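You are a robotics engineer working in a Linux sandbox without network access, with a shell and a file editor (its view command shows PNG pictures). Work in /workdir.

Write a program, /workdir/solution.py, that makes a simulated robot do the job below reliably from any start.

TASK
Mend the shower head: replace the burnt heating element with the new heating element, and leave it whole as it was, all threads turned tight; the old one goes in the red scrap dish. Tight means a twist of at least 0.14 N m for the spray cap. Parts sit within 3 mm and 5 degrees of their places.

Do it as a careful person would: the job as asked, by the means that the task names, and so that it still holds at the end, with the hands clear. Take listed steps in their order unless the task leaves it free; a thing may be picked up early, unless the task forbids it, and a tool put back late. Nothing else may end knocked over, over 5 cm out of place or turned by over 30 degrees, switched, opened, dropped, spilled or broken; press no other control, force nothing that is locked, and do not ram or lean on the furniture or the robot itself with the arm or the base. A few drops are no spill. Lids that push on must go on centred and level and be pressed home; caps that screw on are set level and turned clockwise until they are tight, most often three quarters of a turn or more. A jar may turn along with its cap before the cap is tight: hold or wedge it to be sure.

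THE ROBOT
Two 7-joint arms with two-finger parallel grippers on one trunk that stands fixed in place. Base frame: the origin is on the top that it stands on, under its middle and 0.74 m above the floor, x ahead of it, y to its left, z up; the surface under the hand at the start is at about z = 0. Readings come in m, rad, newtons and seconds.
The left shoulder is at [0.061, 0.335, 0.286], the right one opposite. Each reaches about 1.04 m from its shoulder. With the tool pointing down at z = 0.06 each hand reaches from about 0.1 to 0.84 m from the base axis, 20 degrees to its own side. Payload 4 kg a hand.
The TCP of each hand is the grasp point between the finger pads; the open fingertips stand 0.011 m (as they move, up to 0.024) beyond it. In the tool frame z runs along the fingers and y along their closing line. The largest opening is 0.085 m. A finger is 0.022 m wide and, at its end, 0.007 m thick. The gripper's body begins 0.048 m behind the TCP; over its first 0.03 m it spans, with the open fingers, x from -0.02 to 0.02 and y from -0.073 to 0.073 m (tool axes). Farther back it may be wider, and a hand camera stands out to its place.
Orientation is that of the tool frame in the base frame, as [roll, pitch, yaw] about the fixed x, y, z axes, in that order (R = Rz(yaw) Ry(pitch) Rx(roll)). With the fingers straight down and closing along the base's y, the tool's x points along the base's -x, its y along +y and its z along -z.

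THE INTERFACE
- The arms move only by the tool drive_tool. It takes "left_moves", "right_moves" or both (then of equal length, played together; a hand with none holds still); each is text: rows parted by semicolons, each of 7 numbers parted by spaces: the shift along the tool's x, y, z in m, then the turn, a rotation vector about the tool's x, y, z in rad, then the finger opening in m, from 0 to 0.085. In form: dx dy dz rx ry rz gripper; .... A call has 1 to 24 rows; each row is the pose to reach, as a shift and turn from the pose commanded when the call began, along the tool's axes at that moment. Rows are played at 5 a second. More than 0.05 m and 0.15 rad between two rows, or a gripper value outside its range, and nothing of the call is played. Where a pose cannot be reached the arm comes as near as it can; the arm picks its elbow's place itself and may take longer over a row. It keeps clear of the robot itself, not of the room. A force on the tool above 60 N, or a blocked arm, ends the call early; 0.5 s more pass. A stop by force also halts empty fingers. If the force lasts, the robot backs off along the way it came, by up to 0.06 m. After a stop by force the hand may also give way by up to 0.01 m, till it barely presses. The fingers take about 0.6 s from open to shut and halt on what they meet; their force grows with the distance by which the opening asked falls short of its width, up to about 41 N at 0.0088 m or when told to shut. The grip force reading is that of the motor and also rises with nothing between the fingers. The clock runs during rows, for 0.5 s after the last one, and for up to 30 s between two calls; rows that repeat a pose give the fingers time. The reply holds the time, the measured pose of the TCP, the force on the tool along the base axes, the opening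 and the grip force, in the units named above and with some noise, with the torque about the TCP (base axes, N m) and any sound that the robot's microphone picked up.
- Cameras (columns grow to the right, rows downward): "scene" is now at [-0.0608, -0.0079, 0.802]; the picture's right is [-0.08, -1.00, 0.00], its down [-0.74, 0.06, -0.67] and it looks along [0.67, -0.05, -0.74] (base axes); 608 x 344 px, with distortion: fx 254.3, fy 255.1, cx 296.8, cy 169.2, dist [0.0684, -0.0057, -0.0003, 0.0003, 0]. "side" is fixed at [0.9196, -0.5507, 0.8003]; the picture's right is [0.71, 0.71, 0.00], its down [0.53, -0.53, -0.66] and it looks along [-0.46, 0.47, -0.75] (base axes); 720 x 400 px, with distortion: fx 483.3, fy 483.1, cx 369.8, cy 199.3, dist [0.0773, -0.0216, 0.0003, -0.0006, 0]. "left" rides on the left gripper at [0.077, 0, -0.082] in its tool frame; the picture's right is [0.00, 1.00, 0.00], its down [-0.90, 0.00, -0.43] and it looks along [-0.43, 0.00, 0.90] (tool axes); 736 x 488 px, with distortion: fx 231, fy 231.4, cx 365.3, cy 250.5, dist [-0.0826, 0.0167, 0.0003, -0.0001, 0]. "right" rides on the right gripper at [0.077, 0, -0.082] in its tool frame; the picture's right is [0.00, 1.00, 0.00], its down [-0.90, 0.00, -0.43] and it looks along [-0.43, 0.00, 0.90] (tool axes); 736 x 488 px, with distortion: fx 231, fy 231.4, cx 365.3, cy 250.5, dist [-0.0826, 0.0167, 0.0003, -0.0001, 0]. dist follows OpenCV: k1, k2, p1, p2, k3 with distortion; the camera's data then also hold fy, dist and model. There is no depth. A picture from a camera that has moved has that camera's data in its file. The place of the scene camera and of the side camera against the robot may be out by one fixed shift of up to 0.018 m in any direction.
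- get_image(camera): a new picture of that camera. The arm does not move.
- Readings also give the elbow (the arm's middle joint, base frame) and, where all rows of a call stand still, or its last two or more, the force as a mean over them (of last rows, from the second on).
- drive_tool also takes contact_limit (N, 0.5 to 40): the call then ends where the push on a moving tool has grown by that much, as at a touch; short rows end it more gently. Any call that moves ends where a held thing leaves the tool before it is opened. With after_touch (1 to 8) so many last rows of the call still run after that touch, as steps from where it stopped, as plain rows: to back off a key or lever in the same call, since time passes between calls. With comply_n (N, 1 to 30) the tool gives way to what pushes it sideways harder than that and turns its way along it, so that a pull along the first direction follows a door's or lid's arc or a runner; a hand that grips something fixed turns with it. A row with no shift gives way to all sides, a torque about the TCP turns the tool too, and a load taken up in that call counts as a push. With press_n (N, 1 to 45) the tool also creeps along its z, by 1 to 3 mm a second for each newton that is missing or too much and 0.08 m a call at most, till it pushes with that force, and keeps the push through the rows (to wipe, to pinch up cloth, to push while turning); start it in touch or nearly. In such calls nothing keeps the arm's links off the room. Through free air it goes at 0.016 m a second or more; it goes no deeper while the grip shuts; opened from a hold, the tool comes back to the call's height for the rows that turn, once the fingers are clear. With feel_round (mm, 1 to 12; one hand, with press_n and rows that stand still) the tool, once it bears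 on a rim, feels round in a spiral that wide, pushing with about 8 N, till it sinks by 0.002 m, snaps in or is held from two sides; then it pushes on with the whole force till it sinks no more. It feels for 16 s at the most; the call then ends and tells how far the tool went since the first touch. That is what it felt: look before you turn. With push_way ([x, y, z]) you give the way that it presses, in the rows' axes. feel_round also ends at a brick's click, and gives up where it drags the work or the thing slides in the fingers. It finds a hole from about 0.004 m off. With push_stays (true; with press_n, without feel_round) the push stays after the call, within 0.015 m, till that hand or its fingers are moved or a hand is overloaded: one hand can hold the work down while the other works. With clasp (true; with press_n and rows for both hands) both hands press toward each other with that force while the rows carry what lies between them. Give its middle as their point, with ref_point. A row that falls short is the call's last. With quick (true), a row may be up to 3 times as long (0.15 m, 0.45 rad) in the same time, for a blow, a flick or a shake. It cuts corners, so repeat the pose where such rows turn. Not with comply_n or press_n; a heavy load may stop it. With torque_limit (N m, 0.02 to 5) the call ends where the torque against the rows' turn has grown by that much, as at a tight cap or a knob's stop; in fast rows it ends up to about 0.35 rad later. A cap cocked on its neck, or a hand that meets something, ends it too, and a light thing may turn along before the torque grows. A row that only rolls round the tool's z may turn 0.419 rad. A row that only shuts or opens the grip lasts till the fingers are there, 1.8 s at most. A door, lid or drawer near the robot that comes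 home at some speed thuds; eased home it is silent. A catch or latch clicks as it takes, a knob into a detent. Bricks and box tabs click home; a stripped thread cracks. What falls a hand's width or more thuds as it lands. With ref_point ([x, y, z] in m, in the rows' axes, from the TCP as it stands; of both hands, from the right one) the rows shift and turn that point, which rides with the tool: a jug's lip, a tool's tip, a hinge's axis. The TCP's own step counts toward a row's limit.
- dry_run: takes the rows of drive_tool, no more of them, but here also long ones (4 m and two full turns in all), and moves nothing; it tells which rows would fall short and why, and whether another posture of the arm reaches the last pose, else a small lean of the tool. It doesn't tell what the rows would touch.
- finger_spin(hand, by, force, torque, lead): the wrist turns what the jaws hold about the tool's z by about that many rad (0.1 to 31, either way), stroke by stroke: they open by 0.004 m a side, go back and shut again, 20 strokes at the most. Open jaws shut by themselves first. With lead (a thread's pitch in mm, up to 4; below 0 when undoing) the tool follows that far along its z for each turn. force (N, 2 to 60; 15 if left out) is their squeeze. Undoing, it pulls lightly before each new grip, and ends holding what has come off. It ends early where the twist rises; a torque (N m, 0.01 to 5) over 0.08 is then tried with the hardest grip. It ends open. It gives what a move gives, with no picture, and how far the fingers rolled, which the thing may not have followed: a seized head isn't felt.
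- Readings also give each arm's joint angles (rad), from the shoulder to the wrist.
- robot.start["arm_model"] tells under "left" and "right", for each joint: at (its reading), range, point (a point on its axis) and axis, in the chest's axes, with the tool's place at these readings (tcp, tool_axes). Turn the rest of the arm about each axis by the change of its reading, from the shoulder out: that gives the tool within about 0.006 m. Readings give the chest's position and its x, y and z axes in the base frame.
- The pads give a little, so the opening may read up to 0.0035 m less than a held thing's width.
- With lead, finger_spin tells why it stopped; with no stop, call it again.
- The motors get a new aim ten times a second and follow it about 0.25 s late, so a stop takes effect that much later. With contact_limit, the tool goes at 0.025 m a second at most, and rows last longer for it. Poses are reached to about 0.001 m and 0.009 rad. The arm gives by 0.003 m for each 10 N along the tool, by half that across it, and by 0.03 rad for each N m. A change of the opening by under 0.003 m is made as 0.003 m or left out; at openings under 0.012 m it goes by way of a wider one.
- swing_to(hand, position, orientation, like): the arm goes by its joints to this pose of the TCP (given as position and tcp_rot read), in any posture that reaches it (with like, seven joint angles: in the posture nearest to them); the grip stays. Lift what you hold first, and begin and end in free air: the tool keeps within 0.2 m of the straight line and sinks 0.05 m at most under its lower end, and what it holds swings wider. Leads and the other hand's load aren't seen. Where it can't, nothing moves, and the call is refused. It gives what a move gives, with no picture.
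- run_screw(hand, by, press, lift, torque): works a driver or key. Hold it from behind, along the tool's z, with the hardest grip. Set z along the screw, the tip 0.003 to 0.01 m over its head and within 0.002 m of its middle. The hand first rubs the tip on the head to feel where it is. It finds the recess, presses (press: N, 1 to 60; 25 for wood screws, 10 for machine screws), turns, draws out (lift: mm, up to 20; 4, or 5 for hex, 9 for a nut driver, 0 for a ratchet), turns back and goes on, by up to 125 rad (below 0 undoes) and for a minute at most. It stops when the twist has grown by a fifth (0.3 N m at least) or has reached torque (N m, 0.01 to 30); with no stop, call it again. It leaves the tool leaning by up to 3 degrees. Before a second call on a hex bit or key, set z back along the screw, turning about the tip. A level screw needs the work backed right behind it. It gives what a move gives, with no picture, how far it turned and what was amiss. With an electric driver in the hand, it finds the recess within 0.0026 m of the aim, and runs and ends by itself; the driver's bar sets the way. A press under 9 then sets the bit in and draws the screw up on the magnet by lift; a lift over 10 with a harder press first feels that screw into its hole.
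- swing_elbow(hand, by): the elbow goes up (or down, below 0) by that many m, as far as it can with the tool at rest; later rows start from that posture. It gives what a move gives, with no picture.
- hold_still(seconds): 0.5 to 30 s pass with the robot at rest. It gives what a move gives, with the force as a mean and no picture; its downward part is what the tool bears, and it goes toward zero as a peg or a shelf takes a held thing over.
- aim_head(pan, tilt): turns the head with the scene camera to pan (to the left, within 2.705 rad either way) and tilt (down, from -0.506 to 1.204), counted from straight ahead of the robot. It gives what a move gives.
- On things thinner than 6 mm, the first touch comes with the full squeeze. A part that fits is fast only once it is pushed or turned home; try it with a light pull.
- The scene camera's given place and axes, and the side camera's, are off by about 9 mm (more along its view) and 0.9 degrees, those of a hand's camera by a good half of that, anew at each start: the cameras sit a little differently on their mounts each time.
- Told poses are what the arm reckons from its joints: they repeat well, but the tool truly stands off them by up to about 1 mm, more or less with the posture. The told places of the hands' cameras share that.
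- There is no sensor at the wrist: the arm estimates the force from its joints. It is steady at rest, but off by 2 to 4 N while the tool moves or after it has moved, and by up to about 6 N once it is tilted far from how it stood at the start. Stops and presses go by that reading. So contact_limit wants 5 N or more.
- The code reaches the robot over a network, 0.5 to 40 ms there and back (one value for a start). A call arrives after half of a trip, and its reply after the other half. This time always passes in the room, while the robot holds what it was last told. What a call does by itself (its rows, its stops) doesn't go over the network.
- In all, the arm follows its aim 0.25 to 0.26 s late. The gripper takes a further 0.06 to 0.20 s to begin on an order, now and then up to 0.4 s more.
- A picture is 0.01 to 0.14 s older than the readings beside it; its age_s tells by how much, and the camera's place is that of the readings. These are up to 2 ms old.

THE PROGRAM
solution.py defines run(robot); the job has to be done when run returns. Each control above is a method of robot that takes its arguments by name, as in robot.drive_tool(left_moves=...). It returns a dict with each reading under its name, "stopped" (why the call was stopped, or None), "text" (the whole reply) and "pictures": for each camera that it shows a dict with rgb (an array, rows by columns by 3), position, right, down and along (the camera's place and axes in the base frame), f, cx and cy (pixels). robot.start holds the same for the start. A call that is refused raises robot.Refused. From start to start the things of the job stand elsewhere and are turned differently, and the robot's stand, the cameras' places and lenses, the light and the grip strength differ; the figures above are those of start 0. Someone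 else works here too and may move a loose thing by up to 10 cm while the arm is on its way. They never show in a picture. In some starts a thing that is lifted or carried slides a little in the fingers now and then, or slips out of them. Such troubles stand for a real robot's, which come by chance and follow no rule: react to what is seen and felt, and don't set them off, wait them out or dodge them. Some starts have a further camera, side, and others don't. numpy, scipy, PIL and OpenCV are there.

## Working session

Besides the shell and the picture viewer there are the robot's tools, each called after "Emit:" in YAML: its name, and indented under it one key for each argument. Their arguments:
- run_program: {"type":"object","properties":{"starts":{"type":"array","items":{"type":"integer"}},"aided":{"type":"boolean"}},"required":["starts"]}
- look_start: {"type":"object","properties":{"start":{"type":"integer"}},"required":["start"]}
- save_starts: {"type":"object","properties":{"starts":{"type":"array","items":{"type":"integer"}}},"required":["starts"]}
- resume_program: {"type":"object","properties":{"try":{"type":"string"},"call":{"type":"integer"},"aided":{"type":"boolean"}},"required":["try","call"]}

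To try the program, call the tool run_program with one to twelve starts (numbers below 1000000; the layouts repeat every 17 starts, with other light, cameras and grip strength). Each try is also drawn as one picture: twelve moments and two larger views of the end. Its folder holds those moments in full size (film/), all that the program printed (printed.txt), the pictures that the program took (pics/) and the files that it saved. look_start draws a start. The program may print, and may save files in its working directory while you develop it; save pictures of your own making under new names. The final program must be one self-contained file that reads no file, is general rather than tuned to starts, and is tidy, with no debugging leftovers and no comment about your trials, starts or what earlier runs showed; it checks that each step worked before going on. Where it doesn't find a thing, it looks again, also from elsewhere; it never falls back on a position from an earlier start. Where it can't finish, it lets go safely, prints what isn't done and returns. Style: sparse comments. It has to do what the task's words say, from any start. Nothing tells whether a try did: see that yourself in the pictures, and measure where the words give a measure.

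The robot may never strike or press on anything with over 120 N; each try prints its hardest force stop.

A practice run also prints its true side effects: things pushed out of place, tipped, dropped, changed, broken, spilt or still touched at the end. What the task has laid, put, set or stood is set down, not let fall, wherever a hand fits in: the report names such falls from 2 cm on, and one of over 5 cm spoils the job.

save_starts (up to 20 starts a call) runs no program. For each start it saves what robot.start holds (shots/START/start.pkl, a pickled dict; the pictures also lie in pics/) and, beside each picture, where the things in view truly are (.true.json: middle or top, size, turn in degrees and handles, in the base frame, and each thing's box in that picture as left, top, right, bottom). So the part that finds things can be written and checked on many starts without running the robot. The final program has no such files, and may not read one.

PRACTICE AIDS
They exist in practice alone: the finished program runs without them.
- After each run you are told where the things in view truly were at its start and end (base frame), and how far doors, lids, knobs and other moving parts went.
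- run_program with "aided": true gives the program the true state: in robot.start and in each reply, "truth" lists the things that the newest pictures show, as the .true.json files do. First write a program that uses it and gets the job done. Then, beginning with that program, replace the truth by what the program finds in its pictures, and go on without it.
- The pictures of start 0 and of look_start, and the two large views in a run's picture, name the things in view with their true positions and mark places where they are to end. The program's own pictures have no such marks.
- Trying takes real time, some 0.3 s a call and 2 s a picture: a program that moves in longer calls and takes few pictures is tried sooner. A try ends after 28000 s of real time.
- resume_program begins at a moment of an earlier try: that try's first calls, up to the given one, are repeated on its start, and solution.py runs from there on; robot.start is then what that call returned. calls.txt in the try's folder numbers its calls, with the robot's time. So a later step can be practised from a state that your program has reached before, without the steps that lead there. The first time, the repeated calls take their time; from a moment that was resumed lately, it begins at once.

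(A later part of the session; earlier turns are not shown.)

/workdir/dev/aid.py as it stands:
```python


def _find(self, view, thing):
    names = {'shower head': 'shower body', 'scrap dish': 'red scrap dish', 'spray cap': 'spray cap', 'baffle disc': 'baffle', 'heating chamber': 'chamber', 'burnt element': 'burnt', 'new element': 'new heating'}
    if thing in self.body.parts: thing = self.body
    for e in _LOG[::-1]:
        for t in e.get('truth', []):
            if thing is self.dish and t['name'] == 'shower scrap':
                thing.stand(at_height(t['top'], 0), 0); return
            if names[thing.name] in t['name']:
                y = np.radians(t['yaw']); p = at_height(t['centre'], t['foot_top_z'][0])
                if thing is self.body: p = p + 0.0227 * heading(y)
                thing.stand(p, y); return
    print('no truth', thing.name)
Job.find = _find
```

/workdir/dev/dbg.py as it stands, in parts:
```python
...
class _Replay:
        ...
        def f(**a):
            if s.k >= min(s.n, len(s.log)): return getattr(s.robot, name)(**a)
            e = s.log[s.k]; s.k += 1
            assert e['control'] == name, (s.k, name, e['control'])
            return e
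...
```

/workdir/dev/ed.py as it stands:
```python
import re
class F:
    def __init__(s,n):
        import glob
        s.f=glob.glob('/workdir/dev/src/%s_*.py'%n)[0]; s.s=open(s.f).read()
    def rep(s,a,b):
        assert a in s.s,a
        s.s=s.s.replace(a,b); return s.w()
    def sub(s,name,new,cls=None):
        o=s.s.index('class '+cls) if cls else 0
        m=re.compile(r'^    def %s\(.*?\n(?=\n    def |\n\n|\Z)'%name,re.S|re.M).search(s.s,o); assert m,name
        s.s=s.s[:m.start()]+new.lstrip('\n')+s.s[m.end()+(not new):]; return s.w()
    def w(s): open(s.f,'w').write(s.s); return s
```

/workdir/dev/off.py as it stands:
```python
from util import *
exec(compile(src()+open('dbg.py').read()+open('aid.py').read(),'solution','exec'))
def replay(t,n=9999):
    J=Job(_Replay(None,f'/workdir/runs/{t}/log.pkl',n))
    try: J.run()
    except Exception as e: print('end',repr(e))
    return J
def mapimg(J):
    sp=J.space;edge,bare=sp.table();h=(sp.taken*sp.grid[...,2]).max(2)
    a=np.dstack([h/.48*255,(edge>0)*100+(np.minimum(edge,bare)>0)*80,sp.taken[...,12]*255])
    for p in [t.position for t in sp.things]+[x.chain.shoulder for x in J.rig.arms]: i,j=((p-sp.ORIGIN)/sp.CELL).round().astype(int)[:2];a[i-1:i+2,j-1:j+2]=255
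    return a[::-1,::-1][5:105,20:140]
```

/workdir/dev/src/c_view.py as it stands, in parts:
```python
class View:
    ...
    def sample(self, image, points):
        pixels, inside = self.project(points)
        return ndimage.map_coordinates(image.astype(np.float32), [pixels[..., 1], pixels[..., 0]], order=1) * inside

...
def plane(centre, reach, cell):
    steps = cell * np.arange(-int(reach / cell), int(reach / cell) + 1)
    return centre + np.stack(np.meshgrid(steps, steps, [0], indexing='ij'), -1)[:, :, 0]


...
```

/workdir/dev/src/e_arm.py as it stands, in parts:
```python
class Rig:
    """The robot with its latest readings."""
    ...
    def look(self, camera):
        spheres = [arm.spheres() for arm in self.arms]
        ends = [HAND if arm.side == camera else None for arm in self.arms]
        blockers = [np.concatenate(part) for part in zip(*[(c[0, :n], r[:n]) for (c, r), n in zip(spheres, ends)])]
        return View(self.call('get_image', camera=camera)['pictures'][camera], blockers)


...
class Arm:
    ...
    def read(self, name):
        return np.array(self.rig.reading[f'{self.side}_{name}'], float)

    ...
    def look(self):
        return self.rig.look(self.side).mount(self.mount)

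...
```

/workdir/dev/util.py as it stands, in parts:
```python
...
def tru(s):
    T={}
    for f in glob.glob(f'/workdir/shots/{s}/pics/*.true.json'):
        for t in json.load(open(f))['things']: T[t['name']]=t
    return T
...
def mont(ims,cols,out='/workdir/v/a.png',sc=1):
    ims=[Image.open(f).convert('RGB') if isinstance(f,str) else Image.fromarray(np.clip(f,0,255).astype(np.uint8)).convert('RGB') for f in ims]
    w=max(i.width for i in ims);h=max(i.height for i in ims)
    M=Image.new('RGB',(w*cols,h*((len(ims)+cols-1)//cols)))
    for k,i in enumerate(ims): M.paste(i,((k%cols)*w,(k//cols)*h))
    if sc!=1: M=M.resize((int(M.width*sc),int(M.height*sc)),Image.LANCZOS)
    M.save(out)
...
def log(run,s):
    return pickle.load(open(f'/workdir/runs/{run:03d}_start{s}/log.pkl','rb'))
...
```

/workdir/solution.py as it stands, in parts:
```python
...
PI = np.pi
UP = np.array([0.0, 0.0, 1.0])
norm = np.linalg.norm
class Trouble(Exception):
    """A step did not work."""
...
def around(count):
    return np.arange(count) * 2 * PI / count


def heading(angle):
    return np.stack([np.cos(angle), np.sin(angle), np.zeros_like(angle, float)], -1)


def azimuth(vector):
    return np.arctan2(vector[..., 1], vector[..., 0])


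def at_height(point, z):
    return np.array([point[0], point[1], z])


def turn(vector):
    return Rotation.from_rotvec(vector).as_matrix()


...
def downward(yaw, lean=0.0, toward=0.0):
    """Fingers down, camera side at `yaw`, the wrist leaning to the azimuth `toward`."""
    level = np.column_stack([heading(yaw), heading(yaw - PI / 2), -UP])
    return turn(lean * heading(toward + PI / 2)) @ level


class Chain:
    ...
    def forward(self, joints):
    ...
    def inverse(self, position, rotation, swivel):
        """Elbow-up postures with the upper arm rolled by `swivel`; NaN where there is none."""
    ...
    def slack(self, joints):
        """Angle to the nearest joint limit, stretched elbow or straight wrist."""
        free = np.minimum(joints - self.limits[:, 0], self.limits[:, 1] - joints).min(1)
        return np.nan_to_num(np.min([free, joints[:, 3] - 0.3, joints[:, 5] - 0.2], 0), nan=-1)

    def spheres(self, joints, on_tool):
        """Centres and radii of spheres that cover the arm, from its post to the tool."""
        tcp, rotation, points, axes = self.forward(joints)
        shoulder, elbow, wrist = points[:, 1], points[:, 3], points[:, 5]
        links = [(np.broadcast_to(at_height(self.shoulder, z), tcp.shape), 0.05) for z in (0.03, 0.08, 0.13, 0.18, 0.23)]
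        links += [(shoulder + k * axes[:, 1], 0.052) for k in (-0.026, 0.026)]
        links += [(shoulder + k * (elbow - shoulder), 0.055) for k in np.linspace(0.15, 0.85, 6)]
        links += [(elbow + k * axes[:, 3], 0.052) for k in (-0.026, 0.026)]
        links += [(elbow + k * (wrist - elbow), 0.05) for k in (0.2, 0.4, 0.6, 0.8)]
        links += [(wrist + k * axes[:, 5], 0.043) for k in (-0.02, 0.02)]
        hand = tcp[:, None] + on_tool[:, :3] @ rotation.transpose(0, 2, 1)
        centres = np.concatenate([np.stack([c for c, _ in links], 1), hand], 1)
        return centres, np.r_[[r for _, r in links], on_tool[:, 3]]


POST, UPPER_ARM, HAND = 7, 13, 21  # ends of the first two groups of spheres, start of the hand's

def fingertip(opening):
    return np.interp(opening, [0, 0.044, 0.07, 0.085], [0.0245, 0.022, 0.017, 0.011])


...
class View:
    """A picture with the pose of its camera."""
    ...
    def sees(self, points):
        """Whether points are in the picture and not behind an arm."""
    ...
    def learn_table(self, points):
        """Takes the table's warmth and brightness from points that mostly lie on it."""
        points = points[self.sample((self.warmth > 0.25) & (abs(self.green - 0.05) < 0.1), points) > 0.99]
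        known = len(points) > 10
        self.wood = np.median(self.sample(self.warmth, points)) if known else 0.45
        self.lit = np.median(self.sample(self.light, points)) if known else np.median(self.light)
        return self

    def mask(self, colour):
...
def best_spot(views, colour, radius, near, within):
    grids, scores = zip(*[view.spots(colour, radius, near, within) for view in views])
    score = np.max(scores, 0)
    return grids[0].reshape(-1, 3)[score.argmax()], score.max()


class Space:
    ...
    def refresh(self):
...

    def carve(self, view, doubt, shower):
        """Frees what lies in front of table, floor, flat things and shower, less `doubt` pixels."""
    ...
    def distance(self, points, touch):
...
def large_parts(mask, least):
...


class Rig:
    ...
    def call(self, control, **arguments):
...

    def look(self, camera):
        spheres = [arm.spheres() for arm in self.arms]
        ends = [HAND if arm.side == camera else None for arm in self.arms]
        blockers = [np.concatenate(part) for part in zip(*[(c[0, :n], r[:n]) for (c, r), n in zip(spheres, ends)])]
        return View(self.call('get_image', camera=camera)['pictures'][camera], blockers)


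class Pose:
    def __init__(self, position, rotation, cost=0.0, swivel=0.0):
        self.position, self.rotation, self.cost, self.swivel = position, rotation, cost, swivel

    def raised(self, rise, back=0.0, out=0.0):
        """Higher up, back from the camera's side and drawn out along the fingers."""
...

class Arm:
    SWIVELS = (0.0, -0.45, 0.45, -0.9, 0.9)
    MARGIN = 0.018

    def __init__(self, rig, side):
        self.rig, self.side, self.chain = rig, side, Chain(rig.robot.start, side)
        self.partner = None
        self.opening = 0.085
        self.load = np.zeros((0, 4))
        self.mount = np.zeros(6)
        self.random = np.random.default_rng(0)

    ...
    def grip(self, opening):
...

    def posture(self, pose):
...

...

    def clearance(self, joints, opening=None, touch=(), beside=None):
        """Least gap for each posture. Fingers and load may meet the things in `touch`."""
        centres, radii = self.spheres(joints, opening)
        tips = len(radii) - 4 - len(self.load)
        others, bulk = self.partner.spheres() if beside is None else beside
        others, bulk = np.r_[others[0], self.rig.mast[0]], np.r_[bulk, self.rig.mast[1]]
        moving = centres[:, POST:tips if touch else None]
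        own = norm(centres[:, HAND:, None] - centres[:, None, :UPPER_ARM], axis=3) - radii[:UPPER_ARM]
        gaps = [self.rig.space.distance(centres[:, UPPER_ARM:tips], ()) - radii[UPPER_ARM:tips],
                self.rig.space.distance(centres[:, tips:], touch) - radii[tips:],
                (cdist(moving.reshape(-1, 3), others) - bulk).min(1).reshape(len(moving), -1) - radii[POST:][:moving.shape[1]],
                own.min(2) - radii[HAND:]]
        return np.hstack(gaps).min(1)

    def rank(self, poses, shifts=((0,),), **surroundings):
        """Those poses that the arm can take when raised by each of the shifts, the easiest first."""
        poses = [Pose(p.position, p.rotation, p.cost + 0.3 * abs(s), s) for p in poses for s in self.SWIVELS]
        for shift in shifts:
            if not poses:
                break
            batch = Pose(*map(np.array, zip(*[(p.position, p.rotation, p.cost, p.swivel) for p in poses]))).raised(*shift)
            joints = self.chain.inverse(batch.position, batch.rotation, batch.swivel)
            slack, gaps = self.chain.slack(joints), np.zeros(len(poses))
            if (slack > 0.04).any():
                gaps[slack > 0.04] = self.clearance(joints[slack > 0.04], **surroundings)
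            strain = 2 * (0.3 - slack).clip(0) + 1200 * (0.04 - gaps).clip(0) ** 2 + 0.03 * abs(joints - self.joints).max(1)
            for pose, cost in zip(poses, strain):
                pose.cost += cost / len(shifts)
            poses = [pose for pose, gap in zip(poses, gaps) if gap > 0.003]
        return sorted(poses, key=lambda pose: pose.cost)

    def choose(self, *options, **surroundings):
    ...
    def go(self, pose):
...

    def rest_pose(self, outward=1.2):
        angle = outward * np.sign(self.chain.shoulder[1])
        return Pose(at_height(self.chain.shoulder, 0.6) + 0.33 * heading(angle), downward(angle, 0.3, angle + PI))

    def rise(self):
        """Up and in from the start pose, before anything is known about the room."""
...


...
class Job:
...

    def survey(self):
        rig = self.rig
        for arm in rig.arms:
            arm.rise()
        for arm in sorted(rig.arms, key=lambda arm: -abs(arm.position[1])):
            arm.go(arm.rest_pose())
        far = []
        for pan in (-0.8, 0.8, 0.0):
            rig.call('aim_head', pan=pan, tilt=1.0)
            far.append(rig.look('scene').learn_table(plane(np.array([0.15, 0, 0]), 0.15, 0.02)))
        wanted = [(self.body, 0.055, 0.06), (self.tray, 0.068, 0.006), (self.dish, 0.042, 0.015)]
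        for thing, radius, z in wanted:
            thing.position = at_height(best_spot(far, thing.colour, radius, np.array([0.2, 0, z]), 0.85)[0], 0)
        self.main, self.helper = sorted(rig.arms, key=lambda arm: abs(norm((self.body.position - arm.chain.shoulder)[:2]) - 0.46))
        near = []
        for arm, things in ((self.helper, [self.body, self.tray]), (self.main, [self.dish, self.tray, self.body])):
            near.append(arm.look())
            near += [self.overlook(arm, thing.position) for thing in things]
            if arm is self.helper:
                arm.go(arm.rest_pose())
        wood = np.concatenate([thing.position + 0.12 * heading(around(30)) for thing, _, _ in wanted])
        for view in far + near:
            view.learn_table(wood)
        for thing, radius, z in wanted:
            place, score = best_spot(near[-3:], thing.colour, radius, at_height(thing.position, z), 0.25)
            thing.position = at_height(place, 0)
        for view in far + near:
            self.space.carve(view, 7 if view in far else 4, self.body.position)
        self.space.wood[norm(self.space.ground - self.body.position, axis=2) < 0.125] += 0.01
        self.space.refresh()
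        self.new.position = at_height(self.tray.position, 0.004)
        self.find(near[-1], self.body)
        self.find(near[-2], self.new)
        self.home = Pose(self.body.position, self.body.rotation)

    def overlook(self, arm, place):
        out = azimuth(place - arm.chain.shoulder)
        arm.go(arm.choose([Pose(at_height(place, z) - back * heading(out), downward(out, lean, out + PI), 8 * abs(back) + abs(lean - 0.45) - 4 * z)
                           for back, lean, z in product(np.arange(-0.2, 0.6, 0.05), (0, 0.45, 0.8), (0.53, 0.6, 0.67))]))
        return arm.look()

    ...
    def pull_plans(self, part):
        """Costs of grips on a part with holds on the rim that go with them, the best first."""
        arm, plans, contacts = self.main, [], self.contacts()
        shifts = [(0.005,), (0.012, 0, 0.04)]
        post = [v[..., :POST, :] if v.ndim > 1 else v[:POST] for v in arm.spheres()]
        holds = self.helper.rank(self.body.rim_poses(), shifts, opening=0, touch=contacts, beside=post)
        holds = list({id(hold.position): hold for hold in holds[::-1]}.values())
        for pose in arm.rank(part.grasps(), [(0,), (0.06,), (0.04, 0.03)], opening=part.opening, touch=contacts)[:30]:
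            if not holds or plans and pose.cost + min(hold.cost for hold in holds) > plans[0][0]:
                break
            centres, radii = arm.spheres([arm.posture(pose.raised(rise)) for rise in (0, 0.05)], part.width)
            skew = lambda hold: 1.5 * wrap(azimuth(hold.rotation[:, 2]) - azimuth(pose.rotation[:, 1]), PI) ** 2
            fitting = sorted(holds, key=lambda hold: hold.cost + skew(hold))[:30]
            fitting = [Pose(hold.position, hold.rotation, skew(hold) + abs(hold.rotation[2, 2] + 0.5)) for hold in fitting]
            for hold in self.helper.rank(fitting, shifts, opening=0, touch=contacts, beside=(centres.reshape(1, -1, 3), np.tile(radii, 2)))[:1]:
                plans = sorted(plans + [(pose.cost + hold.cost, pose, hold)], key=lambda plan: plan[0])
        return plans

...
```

View /workdir/v/a.png

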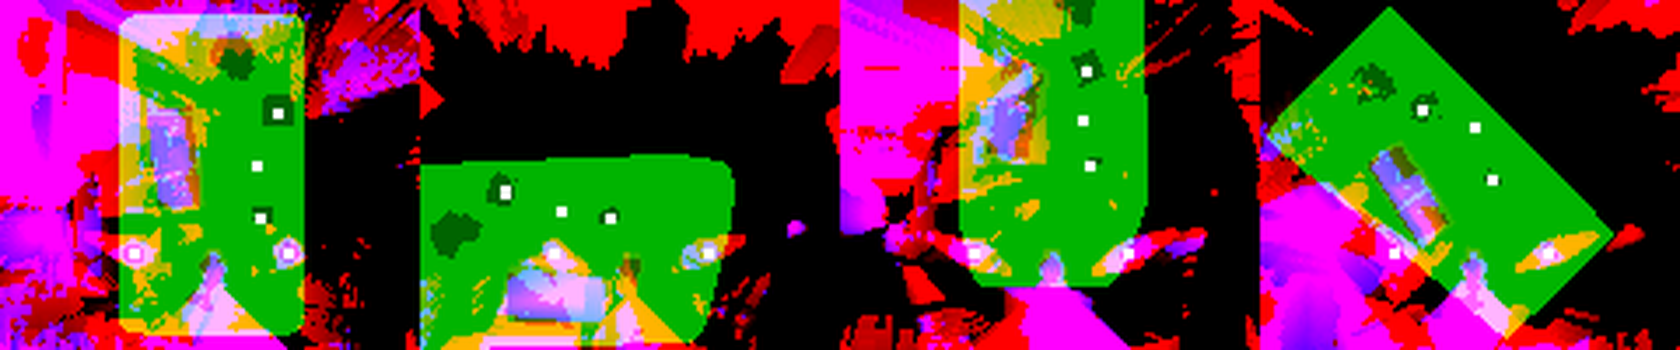

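```bash
cd /workdir/dev; python3 - <<'EOF'
from ed import F
F('d').rep('''        self.field = self.CELL''','''        labels, _ = ndimage.label(self.taken)
        self.taken &= np.isin(labels, labels[..., :3]) | large_parts(self.taken, 400)
        self.field = self.CELL''')
F('h').rep("        print('sites', [(round(c, 1), p[:2].round(2).tolist()) for c, p in options])\n","")
EOF
cat src/*.py dbg.py aid.py > ../solution.py
```

```text
(no output)
```

Emit:
run_program:
  starts: [16,49,34,36]
  aided: true

```text
start 16: the program ran to its end; ended at 168 s after 98 calls; force stops 0; side effects: shower cup is still touched; picture: runs/026_start16/film.png
truly, at the start (base frame, m): shower body middle [0.426, -0.212, 0.033], turned 49.0 degrees; new heating element middle [0.662, -0.285, 0.026], turned -3.0 degrees; spray cap middle [0.441, -0.195, 0.084], turned 49.0 degrees; shower scrap top [0.22, -0.218, 0.004], turned -1.0 degrees; shower leaflet middle [0.468, 0.157, 0.133], turned 4.0 degrees; small green tray middle [0.662, -0.285, 0.006], turned -3.0 degrees; red scrap dish middle [0.22, -0.218, 0.013], turned -1.0 degrees
truly, at the end (base frame, m): shower body middle [0.426, -0.213, 0.033], turned 51.0 degrees; baffle disc middle [0.3, -0.076, 0.008], turned 49.0 degrees; new heating element middle [0.662, -0.285, 0.026], turned -3.0 degrees; heating chamber middle [0.44, -0.196, 0.065], turned 51.0 degrees; spray cap middle [0.584, -0.076, 0.028], turned -82.0 degrees; shower scrap top [0.22, -0.218, 0.004], turned -1.0 degrees; red scrap dish middle [0.22, -0.218, 0.013], turned -1.0 degrees; small green tray middle [0.662, -0.285, 0.006], turned -3.0 degrees; shower leaflet middle [0.468, 0.157, 0.133], turned 4.0 degrees
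FAIL Trouble('the left arm finds no free way') run:952/pull:865/go:484/route:468
calls 98 pics 27 time 168.0 cpu 5.1

start 49: the program ran to its end; ended at 511 s after 366 calls; force stops 0; side effects: none; picture: runs/026_start49/film.png
truly, at the start (base frame, m): shower body middle [0.25, 0.281, 0.033], turned 103.0 degrees; new heating element middle [0.328, 0.535, 0.026], turned 69.0 degrees; spray cap middle [0.245, 0.303, 0.084], turned 103.0 degrees; shower scrap top [0.212, 0.086, 0.004], turned 83.0 degrees; red scrap dish middle [0.212, 0.086, 0.013], turned 83.0 degrees; small green tray middle [0.328, 0.535, 0.006], turned 69.0 degrees
truly, at the end (base frame, m): shower body middle [0.25, 0.281, 0.033], turned 103.0 degrees; new heating element middle [0.245, 0.303, 0.058], turned 103.0 degrees; spray cap middle [0.245, 0.303, 0.084], turned -78.0 degrees; burnt heating element middle [0.212, 0.086, 0.026], turned 135.0 degrees; shower scrap top [0.212, 0.086, 0.004], turned 83.0 degrees
   > 159 pull/move heard: pop
   > 190 pull/move heard: pop
   > 224 fit heard: snap
   > 251 fit heard: snap
calls 366 pics 65 time 511.5 cpu 7.2

start 34: the program ran to its end; ended at 211 s after 139 calls; force stops 0; side effects: shower cup is still touched; picture: runs/026_start34/film.png
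truly, at the start (base frame, m): shower body middle [0.615, -0.154, 0.033], turned 38.0 degrees; new heating element middle [0.841, -0.154, 0.026], turned 24.0 degrees; spray cap middle [0.633, -0.14, 0.084], turned 38.0 degrees; shower scrap top [0.431, -0.183, 0.004], turned 6.0 degrees; red scrap dish middle [0.431, -0.183, 0.013], turned 6.0 degrees; shower leaflet middle [0.665, 0.151, 0.133], turned -11.0 degrees
truly, at the end (base frame, m): shower body middle [0.544, -0.286, 0.033], turned 50.0 degrees; baffle disc middle [0.705, -0.27, 0.008], turned -11.0 degrees; new heating element middle [0.555, -0.136, 0.022], turned -37.0 degrees; heating chamber middle [0.559, -0.269, 0.065], turned 50.0 degrees; spray cap middle [0.661, -0.09, 0.028], turned -98.0 degrees; shower scrap top [0.431, -0.183, 0.004], turned 6.0 degrees; red scrap dish middle [0.431, -0.183, 0.013], turned 6.0 degrees; small green tray middle [0.841, -0.154, 0.006], turned 24.0 degrees; shower leaflet middle [0.665, 0.151, 0.133], turned -11.0 degrees
FAIL Trouble('the left arm finds no free way') run:952/pull:865/go:484/route:468
calls 139 pics 33 time 211.3 cpu 5.0

start 36: the program ran to its end; ended at 115 s after 61 calls; force stops 0; side effects: none; picture: runs/026_start36/film.png
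truly, at the start (base frame, m): shower body middle [0.577, -0.024, 0.033], turned 31.0 degrees; new heating element middle [0.673, 0.204, 0.026], turned 10.0 degrees; spray cap middle [0.596, -0.012, 0.084], turned 31.0 degrees; shower scrap top [0.363, -0.089, 0.004], turned 55.0 degrees; shower leaflet middle [0.308, 0.275, 0.133], turned 32.0 degrees; red scrap dish middle [0.363, -0.089, 0.013], turned 55.0 degrees; small green tray middle [0.673, 0.204, 0.006], turned 10.0 degrees
truly, at the end (base frame, m): shower body middle [0.331, 0.057, 0.033], turned 51.0 degrees; new heating element middle [0.673, 0.204, 0.026], turned 10.0 degrees; spray cap middle [0.345, 0.075, 0.084], turned 51.0 degrees; shower scrap top [0.363, -0.089, 0.004], turned 55.0 degrees; yellow t-shirt middle [0.77, 0.433, 0.022], its own corners (two of the hem, then the upper outer ends) [[0.822, 0.414, 0.003], [0.763, 0.431, 0.002], [0.79, 0.5, 0.001], [0.719, 0.32, 0.002]], the middle of its top edge [0.713, 0.44, 0.002], 22% lying open; small green tray middle [0.673, 0.204, 0.006], turned 10.0 degrees; shower leaflet middle [0.308, 0.275, 0.133], turned 32.0 degrees
truly, parts that move: syrup box flap turns from 0 (shut) to 150 (open) degrees: 4 at the start, 4 to 4 on the way, 4 at the end
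   > 61 approach/go/swing the left upper arm leant on something, up to 71 N
   > 61 approach/go/swing hardest press of base, trunk or arm so far: 57 N
   > 61 approach/go/swing stops so far: 1
   > 61 approach/go/swing stopped (left hand): the arm was blocked (upper arm on something outside); the commanded pose is now the measured one
FAIL Trouble('the left arm was stopped on its way') run:947/fetch:938/take:712/approach:683/go:490/swing:481
calls 61 pics 19 time 114.9 cpu 3.8
```

```bash
cd /workdir/dev; python3 -c "
from util import *
S,L=log(26,36)
for e in L[-3:]: print(e['control'],e['args'].get('like'),e['left_joint angles'])
fs=sorted(glob.glob('../runs/026_start36/film/*'));print([f.split('/')[-1] for f in fs][-4:])
mont(fs[-2:],2)
for s in range(17):
    t=tru(s).get('shower leaflet')
    if t:
        y=np.radians(t['yaw']);d=np.array([np.cos(y),np.sin(y)]);n=np.array([-d[1],d[0]]);v=np.array([.06,.33])-t['centre'][:2]-.0965*n
        print(s,t['yaw'],'post along %.3f behind %.3f'%(v@d,v@n))
"
```

```text
swing_to [-1.2045485418605786, -0.029659365332667775, 0.0, 0.9541090362398288, -0.0016191873846063132, 1.9168358585238519, 0.0039056372090580105] [-1.147, -0.035, 0.049, 0.96, 0.003, 1.915, 0.0]
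drive_tool None [-1.148, -0.031, 0.051, 0.958, 0.003, 1.915, 0.002]
swing_to [0.21935111098966686, 0.8699879586330184, 0.0, 1.1984307161916519, -5.8959125904589627e-05, 1.0731219423939322, -0.39387170377655245] [-0.22, 0.553, -0.157, 1.058, 0.026, 1.47, -0.337]
['08_87s.png', '09_99s.png', '10_104s.png', '11_115s.png']
0 -11.0 post along -0.628 behind -0.036
2 32.0 post along -0.181 behind 0.082
3 39.0 post along -0.172 behind 0.103
4 -8.0 post along -0.632 behind 0.004
5 46.0 post along -0.153 behind 0.128
6 8.0 post along -0.594 behind 0.149
8 18.0 post along -0.523 behind 0.217
9 -10.0 post along -0.627 behind 0.000
10 16.0 post along -0.237 behind 0.149
11 -17.0 post along -0.639 behind -0.091
12 -2.0 post along -0.640 behind 0.047
13 39.0 post along -0.180 behind 0.083
14 40.0 post along -0.159 behind 0.088
16 4.0 post along -0.395 behind 0.105
```

View /workdir/v/a.png

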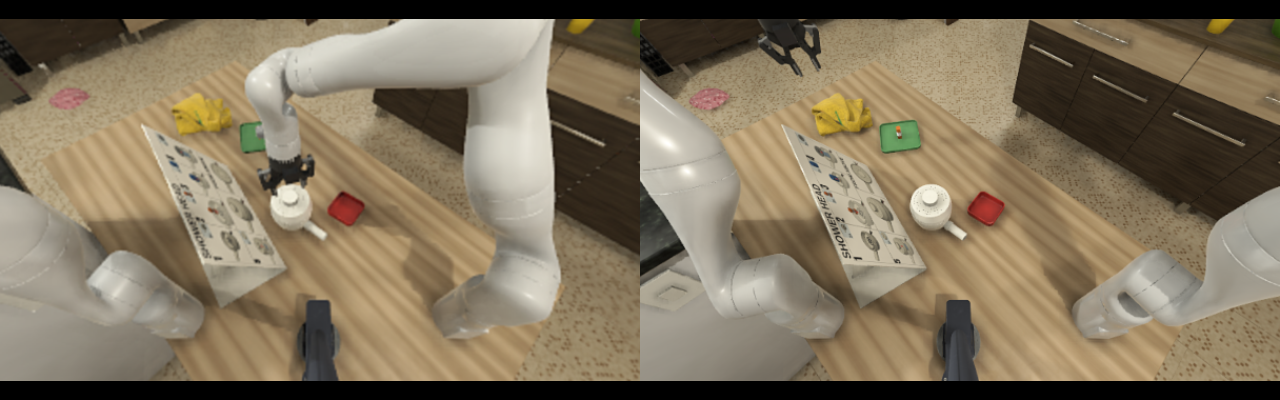

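```bash
cd /workdir/dev; cat >> off.py <<'EOF'
def views(run,s,sel=lambda k,e:True):
    S,L=log(run,s);out=[]
    class FR: start=S
    rig=Rig(FR)
    for k,e in enumerate(L,1):
        if e['pictures'] and sel(k,e):
            rig.reading.update(e);rig.call=lambda *a,**b:e
            v=rig.look(list(e['pictures'])[0]);v.e=e;v.k=k;out.append(v)
    return out
def rect(v,c,reach,cell):
    g=plane(np.array(c,float),reach,cell)
    return np.dstack([v.sample(v.rgb[...,i],g) for i in range(3)])[::-1,::-1].copy()
EOF
cat > t7.py <<'EOF'
exec(open('off.py').read())
V=views(26,36,lambda k,e:k<30)
ims=[]
for k in (1,2,3,4,6):
    a=rect(V[k],(.2,.4,.33),.4,.002)
    cv2.circle(a,(200+35,200+70),23,(255,0,0),1);ims.append(a)
ims.append(cv2.resize(V[3].rgb,(400,265)))
mont(ims,3)
EOF
python3 t7.py
```

```text
(no output)
```

View /workdir/v/a.png

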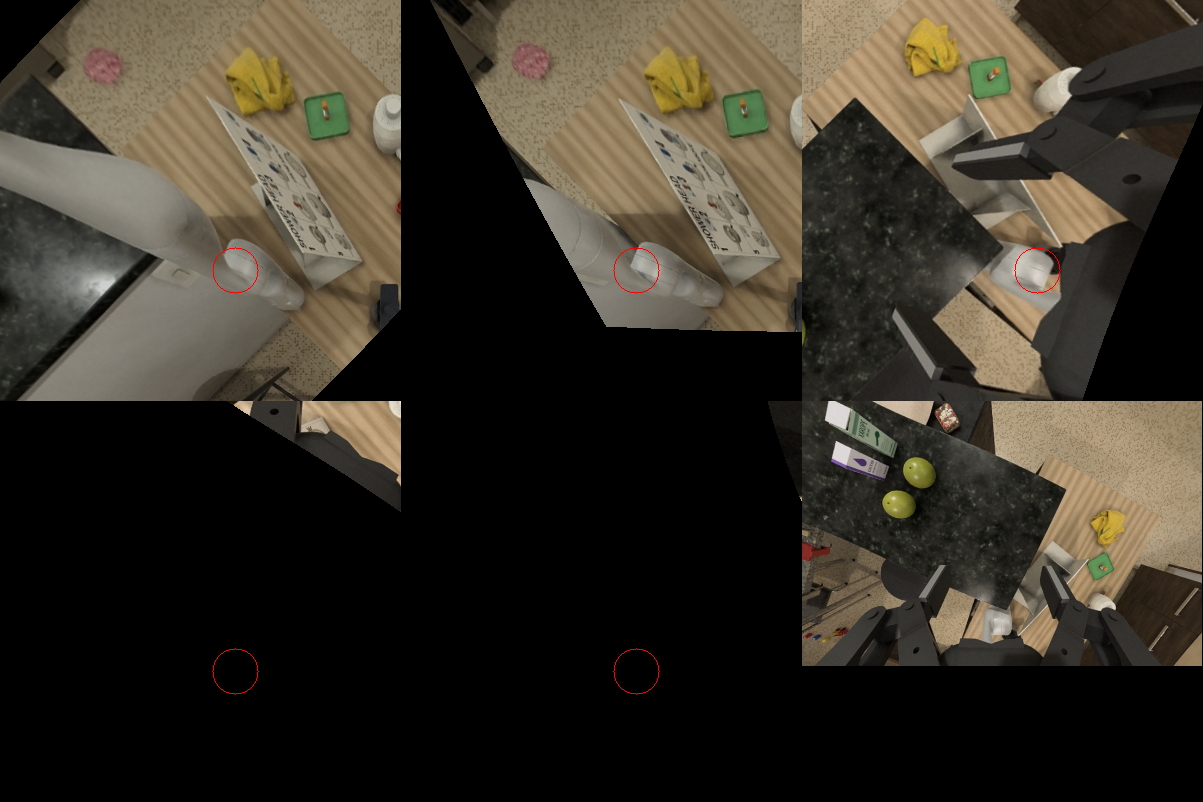

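```bash
cd /workdir/dev
python3 - <<'EOF'
from ed import F
b=F('b')
b.rep('''        links += [(shoulder + k * axes[:, 1], 0.052) for k in (-0.026, 0.026)]
        links += [(shoulder + k * (elbow - shoulder), 0.055) for k in np.linspace(0.15, 0.85, 6)]
''','''        bulge = 0.028 * np.sign(self.offsets[0]) * axes[:, 1]
        links += [(shoulder - 0.6 * bulge, 0.05)]
        links += [(shoulder + k * (elbow - shoulder) + bulge, 0.048) for k in np.linspace(0, 0.24, 5)]
        links += [(shoulder + k * (elbow - shoulder), 0.055) for k in np.linspace(0.34, 0.87, 5)]
''').rep('''POST, UPPER_ARM, HAND = 7, 13, 21  # ends of the first two groups of spheres, start of the hand's''','''SHOULDER, UPPER_ARM, ELBOW, HAND = 6, 11, 16, 24  # where these groups of spheres begin''')
b.rep("[free, joints[:, 3] - 0.3,","[free, 1.4 - joints[:, 1], joints[:, 3] - 0.3,")
b.s+='''def finger_cover(opening):
    """Spheres in the tool frame that cover what the hand's camera sees of its own gripper."""
    half, tip = opening / 2, fingertip(opening)
    knees = [(half + 0.004, tip - 0.006, 0.0125), (half + 0.008, tip - 0.036, 0.016), (half + 0.015, tip - 0.05, 0.024),
             (0.04 + 0.45 * half, -0.075, 0.026), (0, -0.075, 0.042)]
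    spheres = np.concatenate([np.linspace(a, b, 6) for a, b in zip(knees, knees[1:])])
    return np.array([(0, side * y, z, r) for y, z, r in spheres for side in (-1, 1)])


'''
b.w()
e=F('e')
e.sub('look','''
    def look(self, camera):
        blockers = [self.mast] if camera != 'scene' else []
        for arm in self.arms:
            (centres,), radii = arm.spheres()
            if arm.side == camera:
                cover = finger_cover(arm.width)
                blockers += [(centres[:ELBOW], radii[:ELBOW]), (arm.position + cover[:, :3] @ arm.rotation.T, cover[:, 3])]
            else:
                blockers.append((centres, radii))
        return View(self.call('get_image', camera=camera)['pictures'][camera], [np.concatenate(v) for v in zip(*blockers)])
''','Rig')
e.rep("        self.mount = np.zeros(6)\n","        self.ledge = np.zeros((0, 3))\n        self.mount = np.zeros(6)\n")
e.sub('clearance','''
    def clearance(self, joints, opening=None, touch=(), beside=None):
        """Least gap for each posture. Fingers and load may meet the things in `touch`."""
        centres, radii = self.spheres(joints, opening)
        tips = len(radii) - 4 - len(self.load)

        def apart(group, others, bulk):
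            return (cdist(centres[:, group].reshape(-1, 3), others) - bulk).min(1).reshape(len(centres), -1) - radii[group]

        (others,), bulk = self.partner.spheres() if beside is None else beside
        own = norm(centres[:, HAND:, None] - centres[:, None, :ELBOW], axis=3) - radii[:ELBOW]
        gaps = [self.rig.space.distance(centres[:, ELBOW:tips], ()) - radii[ELBOW:tips],
                self.rig.space.distance(centres[:, tips:], touch) - radii[tips:],
                apart(slice(UPPER_ARM, tips if touch else None), others, bulk),
                apart(slice(UPPER_ARM, None), np.r_[others[:UPPER_ARM], self.rig.mast[0]], np.r_[bulk[:UPPER_ARM], self.rig.mast[1]]),
                own.min(2) - radii[HAND:]]
        if len(self.ledge):
            # The upper arm may come about as near to a ledge as it does when it turns upright.
            upright = norm((self.ledge - self.chain.shoulder)[:, :2], axis=1).min() - 0.081
            gaps.append(0.04 + 6 * (apart(slice(SHOULDER, ELBOW), self.ledge, 0) - min(upright, 0.025)))
        return np.hstack(gaps).min(1)

    def note_ledge(self, views):
        """A dark top that shows beside the shoulder is taken to be at the worst height."""
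        grid = plane(self.chain.shoulder + 0.04 * UP, 0.3, 0.005)
        seen = np.array([view.sees(grid) for view in views])
        dark = np.array([view.sample(cv2.blur(view.mask('black') * 1.0, (5, 5)), grid) > 0.5 for view in views])
        top = seen.any(0) & (dark | ~seen).all(0) & (self.rig.space.distance(grid, ()) < 0.02)
        top = large_parts(ndimage.binary_opening(top, np.ones((3, 3))), 500)
        self.ledge = grid[top & ~ndimage.binary_erosion(top)]
''')
e.sub('route','''
    def stopovers(self, ends, count=700):
        """Random free postures round the way between two others."""
        uniform, normal = self.random.uniform, self.random.normal
        share = uniform(-0.5, 1.5, (count, 1)).clip(0, 1)
        between = ends[0] + share * (ends[1] - ends[0])
        if not len(self.load):
            between[::3, 0] = uniform(*np.sort(ends[:, 0]), count)[::3]
        position, rotation, _, _ = self.chain.forward(between)
        shift = uniform([-0.3, -0.3, 0], [0.3, 0.3, 0.4], (count, 3)) * uniform(0, 1, (count, 3))
        spread = uniform(0.1, 1, (count, 1))
        twist = turn(spread ** 2 * normal(0, [0, 0, 1.0], (count, 3)))
        stops = self.chain.inverse(position + spread * shift, twist @ rotation, between[:, 2] * self.chain.signs[2])
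        stops = stops[self.chain.slack(stops) > 0.06]
        return stops[self.clearance(stops) > 0.6 * self.MARGIN][:150] if len(stops) else stops

    def route(self, goal):
        """Postures between here and the goal that straight joint moves join without collision."""
        ends = np.array([self.joints, self.posture(goal)])
        gaps = self.clearance(ends)
        for margin in self.MARGIN * np.array([1, 1, 0.6, 0.6]):
            nodes = np.r_[ends, self.stopovers(ends)]
            tcp = self.chain.forward(nodes)[0]
            cost = cdist(tcp, tcp) + 0.06 * cdist(nodes, nodes) + 0.03

            def free(a, b):
                line = np.linspace(nodes[a], nodes[b], int(cost[a, b] / 0.012) + 2)
                need = np.minimum((gaps - 0.003 + 2 * margin * cdist(line, ends)).min(1), margin)
                return all((self.clearance(line[1::skip]) >= need[1::skip]).all() for skip in (6, 1))

            path = shortest_path(cost, free)
            if path:
                return nodes[path[1:]]
        raise Trouble(f'the {self.side} arm finds no free way')
''')
e.rep('''class Arm:''','''def shortest_path(cost, free):
    """From node 0 to node 1, testing only the edges of promising paths."""
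    tested = set()
    for _ in range(900):
        onward = dijkstra(cost, indices=1, return_predecessors=True)[1]
        if onward[0] < 0:
            break
        path = [0]
        while path[-1] != 1:
            path.append(onward[path[-1]])
        blocked = False
        for a, b in set(zip(path, path[1:])) - tested:
            tested.add((a, b))
            if not free(a, b):
                cost[a, b] = cost[b, a] = np.inf
                blocked = True
        if not blocked:
            return path
    return None


class Arm:''')
e.sub('rest_pose','''
    def rest_pose(self, angle=None):
        """High up with the upper arm upright, by default turned to the arm's own side."""
        angle = 1.2 * np.sign(self.chain.shoulder[1]) if angle is None else angle
        return Pose(at_height(self.chain.shoulder, 0.6) + 0.33 * heading(angle), downward(angle, 0.3, angle + PI))
''')
h=F('h')
h.rep("post = [v[..., :POST, :] if v.ndim > 1 else v[:POST] for v in arm.spheres()]","post = [v[..., :SHOULDER, :] if v.ndim > 1 else v[:SHOULDER] for v in arm.spheres()]")
h.sub('survey','''
    def survey(self):
        rig = self.rig
        for arm in rig.arms:
            arm.rise()
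        shoulders = {}
        for arm in sorted(rig.arms, key=lambda arm: -abs(arm.position[1])):
            arm.go(arm.rest_pose(azimuth(arm.position - arm.chain.shoulder)))
            arm.go(arm.rest_pose())
            shoulders[arm] = [arm.look()]
            arm.grip(0)
            shoulders[arm].append(arm.look())
            arm.grip(0.085)
        far = []
        for pan in (-0.8, 0.8, 0.0):
            rig.call('aim_head', pan=pan, tilt=1.0)
            far.append(rig.look('scene'))
        near = sum(shoulders.values(), [])
        for view in far + near:
            view.learn_table(plane(np.array([0.2, 0, 0]), 0.2, 0.02))
        for arm, views in shoulders.items():
            arm.note_ledge(views)
        wanted = [(self.body, 0.055, 0.06), (self.tray, 0.068, 0.006), (self.dish, 0.042, 0.015)]
        for thing, radius, z in wanted:
            thing.position = at_height(best_spot(far, thing.colour, radius, np.array([0.2, 0, z]), 0.85)[0], 0)
        self.main, self.helper = sorted(rig.arms, key=lambda arm: abs(norm((self.body.position - arm.chain.shoulder)[:2]) - 0.46))
        for arm, things in ((self.helper, [self.body, self.tray]), (self.main, [self.dish, self.tray, self.body])):
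            near += [self.overlook(arm, thing.position) for thing in things]
            if arm is self.helper:
                arm.go(arm.rest_pose())
        wood = np.concatenate([thing.position + 0.12 * heading(around(30)) for thing, _, _ in wanted])
        for view in far + near:
            view.learn_table(wood)
        for thing, radius, z in wanted:
            place, score = best_spot(near[-3:], thing.colour, radius, at_height(thing.position, z), 0.25)
            thing.position = at_height(place, 0)
        for view in far + near:
            self.space.carve(view, 7 if view in far else 4, self.body.position)
        self.space.wood[norm(self.space.ground - self.body.position, axis=2) < 0.125] += 0.01
        self.space.refresh()
        self.new.position = at_height(self.tray.position, 0.004)
        self.find(near[-1], self.body)
        self.find(near[-2], self.new)
        self.home = Pose(self.body.position, self.body.rotation)
        print('main', self.main.side, [(len(a.ledge), a.ledge[norm(a.ledge - a.chain.shoulder, axis=1).argmin()]) for a in rig.arms if len(a.ledge)])
''')
F('c').rep("                'wood':","                'black': lambda: (warmth < -0.15) & (light < -0.55),\n                'wood':")
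EOF
cat > t7.py <<'EOF'
exec(open('off.py').read())
V=views(26,49,lambda k,e:'scene' not in e['pictures'])
ims=[]
for w in (.085,.044,.014):
    v=[v for v in V if abs(v.e['right_grip_width']-w)<.002 and 'right' in v.e['pictures']][2]
    u,vv=np.meshgrid(np.arange(736.),np.arange(488.));K=np.array([[v.focal[0],0,v.centre[0]],[0,v.focal[1],v.centre[1]],[0,0,1]])
    n=cv2.undistortPoints(np.dstack([u,vv]).reshape(-1,1,2),K,np.array(v.dist,float))[:,0]
    p=v.position+(np.c_[n,np.ones(len(n))]*.25)@v.axes.T
    m=v.sees(p).reshape(488,736);a=v.rgb.copy();a[~m,0]+=90;ims.append(a[200:])
mont(ims,3,sc=.7)
EOF
python3 t7.py; cat src/*.py dbg.py aid.py > ../solution.py
```

```text
(no output)
```

View /workdir/v/a.png

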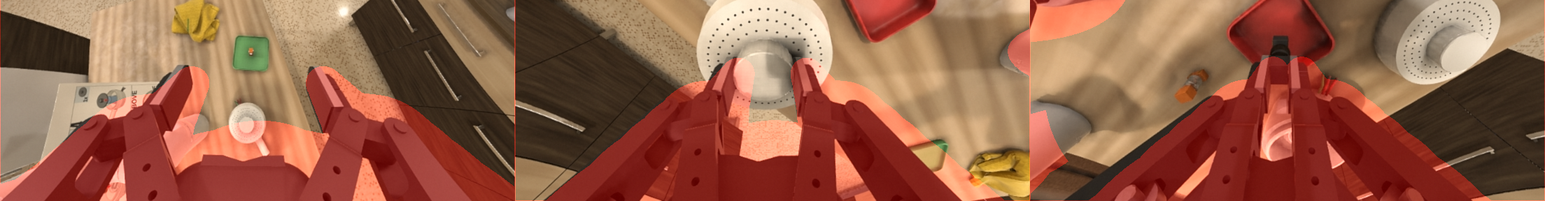

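Emit:
run_program:
  starts: [16,34,36,44]
  aided: true

```text
start 16: the program ran to its end; ended at 218 s after 127 calls; force stops 0; side effects: shower cup is still touched; picture: runs/027_start16/film.png
truly, at the start (base frame, m): shower body middle [0.426, -0.212, 0.033], turned 49.0 degrees; new heating element middle [0.662, -0.285, 0.026], turned -3.0 degrees; spray cap middle [0.441, -0.195, 0.084], turned 49.0 degrees; shower scrap top [0.22, -0.218, 0.004], turned -1.0 degrees; shower leaflet middle [0.468, 0.157, 0.133], turned 4.0 degrees; small green tray middle [0.662, -0.285, 0.006], turned -3.0 degrees; red scrap dish middle [0.22, -0.218, 0.013], turned -1.0 degrees
truly, at the end (base frame, m): shower body middle [0.435, -0.217, 0.033], turned 54.0 degrees; baffle disc middle [0.3, -0.076, 0.008], turned 52.0 degrees; new heating element middle [0.662, -0.285, 0.026], turned -3.0 degrees; heating chamber middle [0.441, -0.195, 0.127], turned 53.0 degrees; spray cap middle [0.585, -0.076, 0.028], turned -83.0 degrees; burnt heating element middle [0.449, -0.199, 0.058], turned 54.0 degrees; shower scrap top [0.22, -0.218, 0.004], turned -1.0 degrees; red scrap dish middle [0.22, -0.218, 0.013], turned -1.0 degrees; small green tray middle [0.662, -0.285, 0.006], turned -3.0 degrees; shower leaflet middle [0.468, 0.157, 0.133], turned 4.0 degrees
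truly, parts that move: kitchen light switch slides from 0 (shut) to 4 (open) mm: -0 at the start, -0 to -0 on the way, -0 at the end
main right []
   > 124 pull/move heard: pop
FAIL Trouble('the left arm finds no free way') run:1017/pull:944/go:538/route:522
calls 127 pics 29 time 218.2 cpu 13.9

start 34: the program ran to its end; ended at 545 s after 364 calls; force stops 0; side effects: none; picture: runs/027_start34/film.png
truly, at the start (base frame, m): shower body middle [0.615, -0.154, 0.033], turned 38.0 degrees; new heating element middle [0.841, -0.154, 0.026], turned 24.0 degrees; spray cap middle [0.633, -0.14, 0.084], turned 38.0 degrees; shower scrap top [0.431, -0.183, 0.004], turned 6.0 degrees; red scrap dish middle [0.431, -0.183, 0.013], turned 6.0 degrees; shower leaflet middle [0.665, 0.151, 0.133], turned -11.0 degrees
truly, at the end (base frame, m): shower body middle [0.615, -0.154, 0.033], turned 39.0 degrees; new heating element middle [0.633, -0.14, 0.058], turned 39.0 degrees; spray cap middle [0.633, -0.14, 0.084], turned -142.0 degrees; burnt heating element middle [0.431, -0.183, 0.026], turned 45.0 degrees; shower scrap top [0.431, -0.183, 0.004], turned 6.0 degrees
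main right []
   > 159 pull/move heard: pop
   > 191 pull/move heard: pop
   > 231 fit heard: snap
   > 261 fit heard: snap
calls 364 pics 66 time 545.5 cpu 20.7

start 36: the program ran to its end; ended at 546 s after 383 calls; force stops 0; side effects: none; picture: runs/027_start36/film.png
truly, at the start (base frame, m): shower body middle [0.577, -0.024, 0.033], turned 31.0 degrees; new heating element middle [0.673, 0.204, 0.026], turned 10.0 degrees; spray cap middle [0.596, -0.012, 0.084], turned 31.0 degrees; shower scrap top [0.363, -0.089, 0.004], turned 55.0 degrees; shower leaflet middle [0.308, 0.275, 0.133], turned 32.0 degrees; red scrap dish middle [0.363, -0.089, 0.013], turned 55.0 degrees; small green tray middle [0.673, 0.204, 0.006], turned 10.0 degrees
truly, at the end (base frame, m): shower body middle [0.578, -0.024, 0.033], turned 31.0 degrees; new heating element middle [0.597, -0.012, 0.058], turned 31.0 degrees; spray cap middle [0.597, -0.012, 0.084], turned -150.0 degrees; burnt heating element middle [0.364, -0.089, 0.026], turned 68.0 degrees; shower scrap top [0.363, -0.089, 0.004], turned 55.0 degrees
truly, parts that move: syrup box flap turns from 0 (shut) to 150 (open) degrees: 4 at the start, 4 to 4 on the way, 4 at the end; kitchen light switch slides from 0 (shut) to 4 (open) mm: -0 at the start, -0 to -0 on the way, -0 at the end
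main right [(294, array([0.1052, 0.435 , 0.3257]))]
   > 159 pull/move heard: pop
   > 190 pull/move heard: pop
   > 229 fit heard: snap
   > 260 fit heard: snap
calls 383 pics 67 time 546.2 cpu 11.3

start 44: the program ran to its end; ended at 479 s after 324 calls; force stops 0; side effects: none; picture: runs/027_start44/film.png
truly, at the start (base frame, m): shower body middle [0.318, -0.266, 0.033], turned -31.0 degrees; new heating element middle [0.558, -0.183, 0.026], turned -34.0 degrees; spray cap middle [0.338, -0.278, 0.084], turned -31.0 degrees; shower scrap top [0.124, -0.164, 0.004], turned 18.0 degrees; shower leaflet middle [0.356, 0.159, 0.133], turned 16.0 degrees; small green tray middle [0.558, -0.183, 0.006], turned -34.0 degrees
truly, at the end (base frame, m): shower body middle [0.319, -0.271, 0.033], turned -38.0 degrees; new heating element middle [0.337, -0.285, 0.058], turned -38.0 degrees; spray cap middle [0.337, -0.285, 0.084], turned 139.0 degrees; burnt heating element middle [0.124, -0.164, 0.026], turned 67.0 degrees; shower scrap top [0.124, -0.164, 0.004], turned 18.0 degrees; guava middle [0.511, 0.736, 0.395], turned -90.0 degrees
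truly, parts that move: kitchen light switch slides from 0 (shut) to 4 (open) mm: -0 at the start, -0 to -0 on the way, -0 at the end
main right []
   > 115 pull/move heard: pop
   > 145 pull/move heard: pop
   > 205 fit heard: snap
   > 234 fit heard: snap
calls 324 pics 57 time 479.1 cpu 10.1
```

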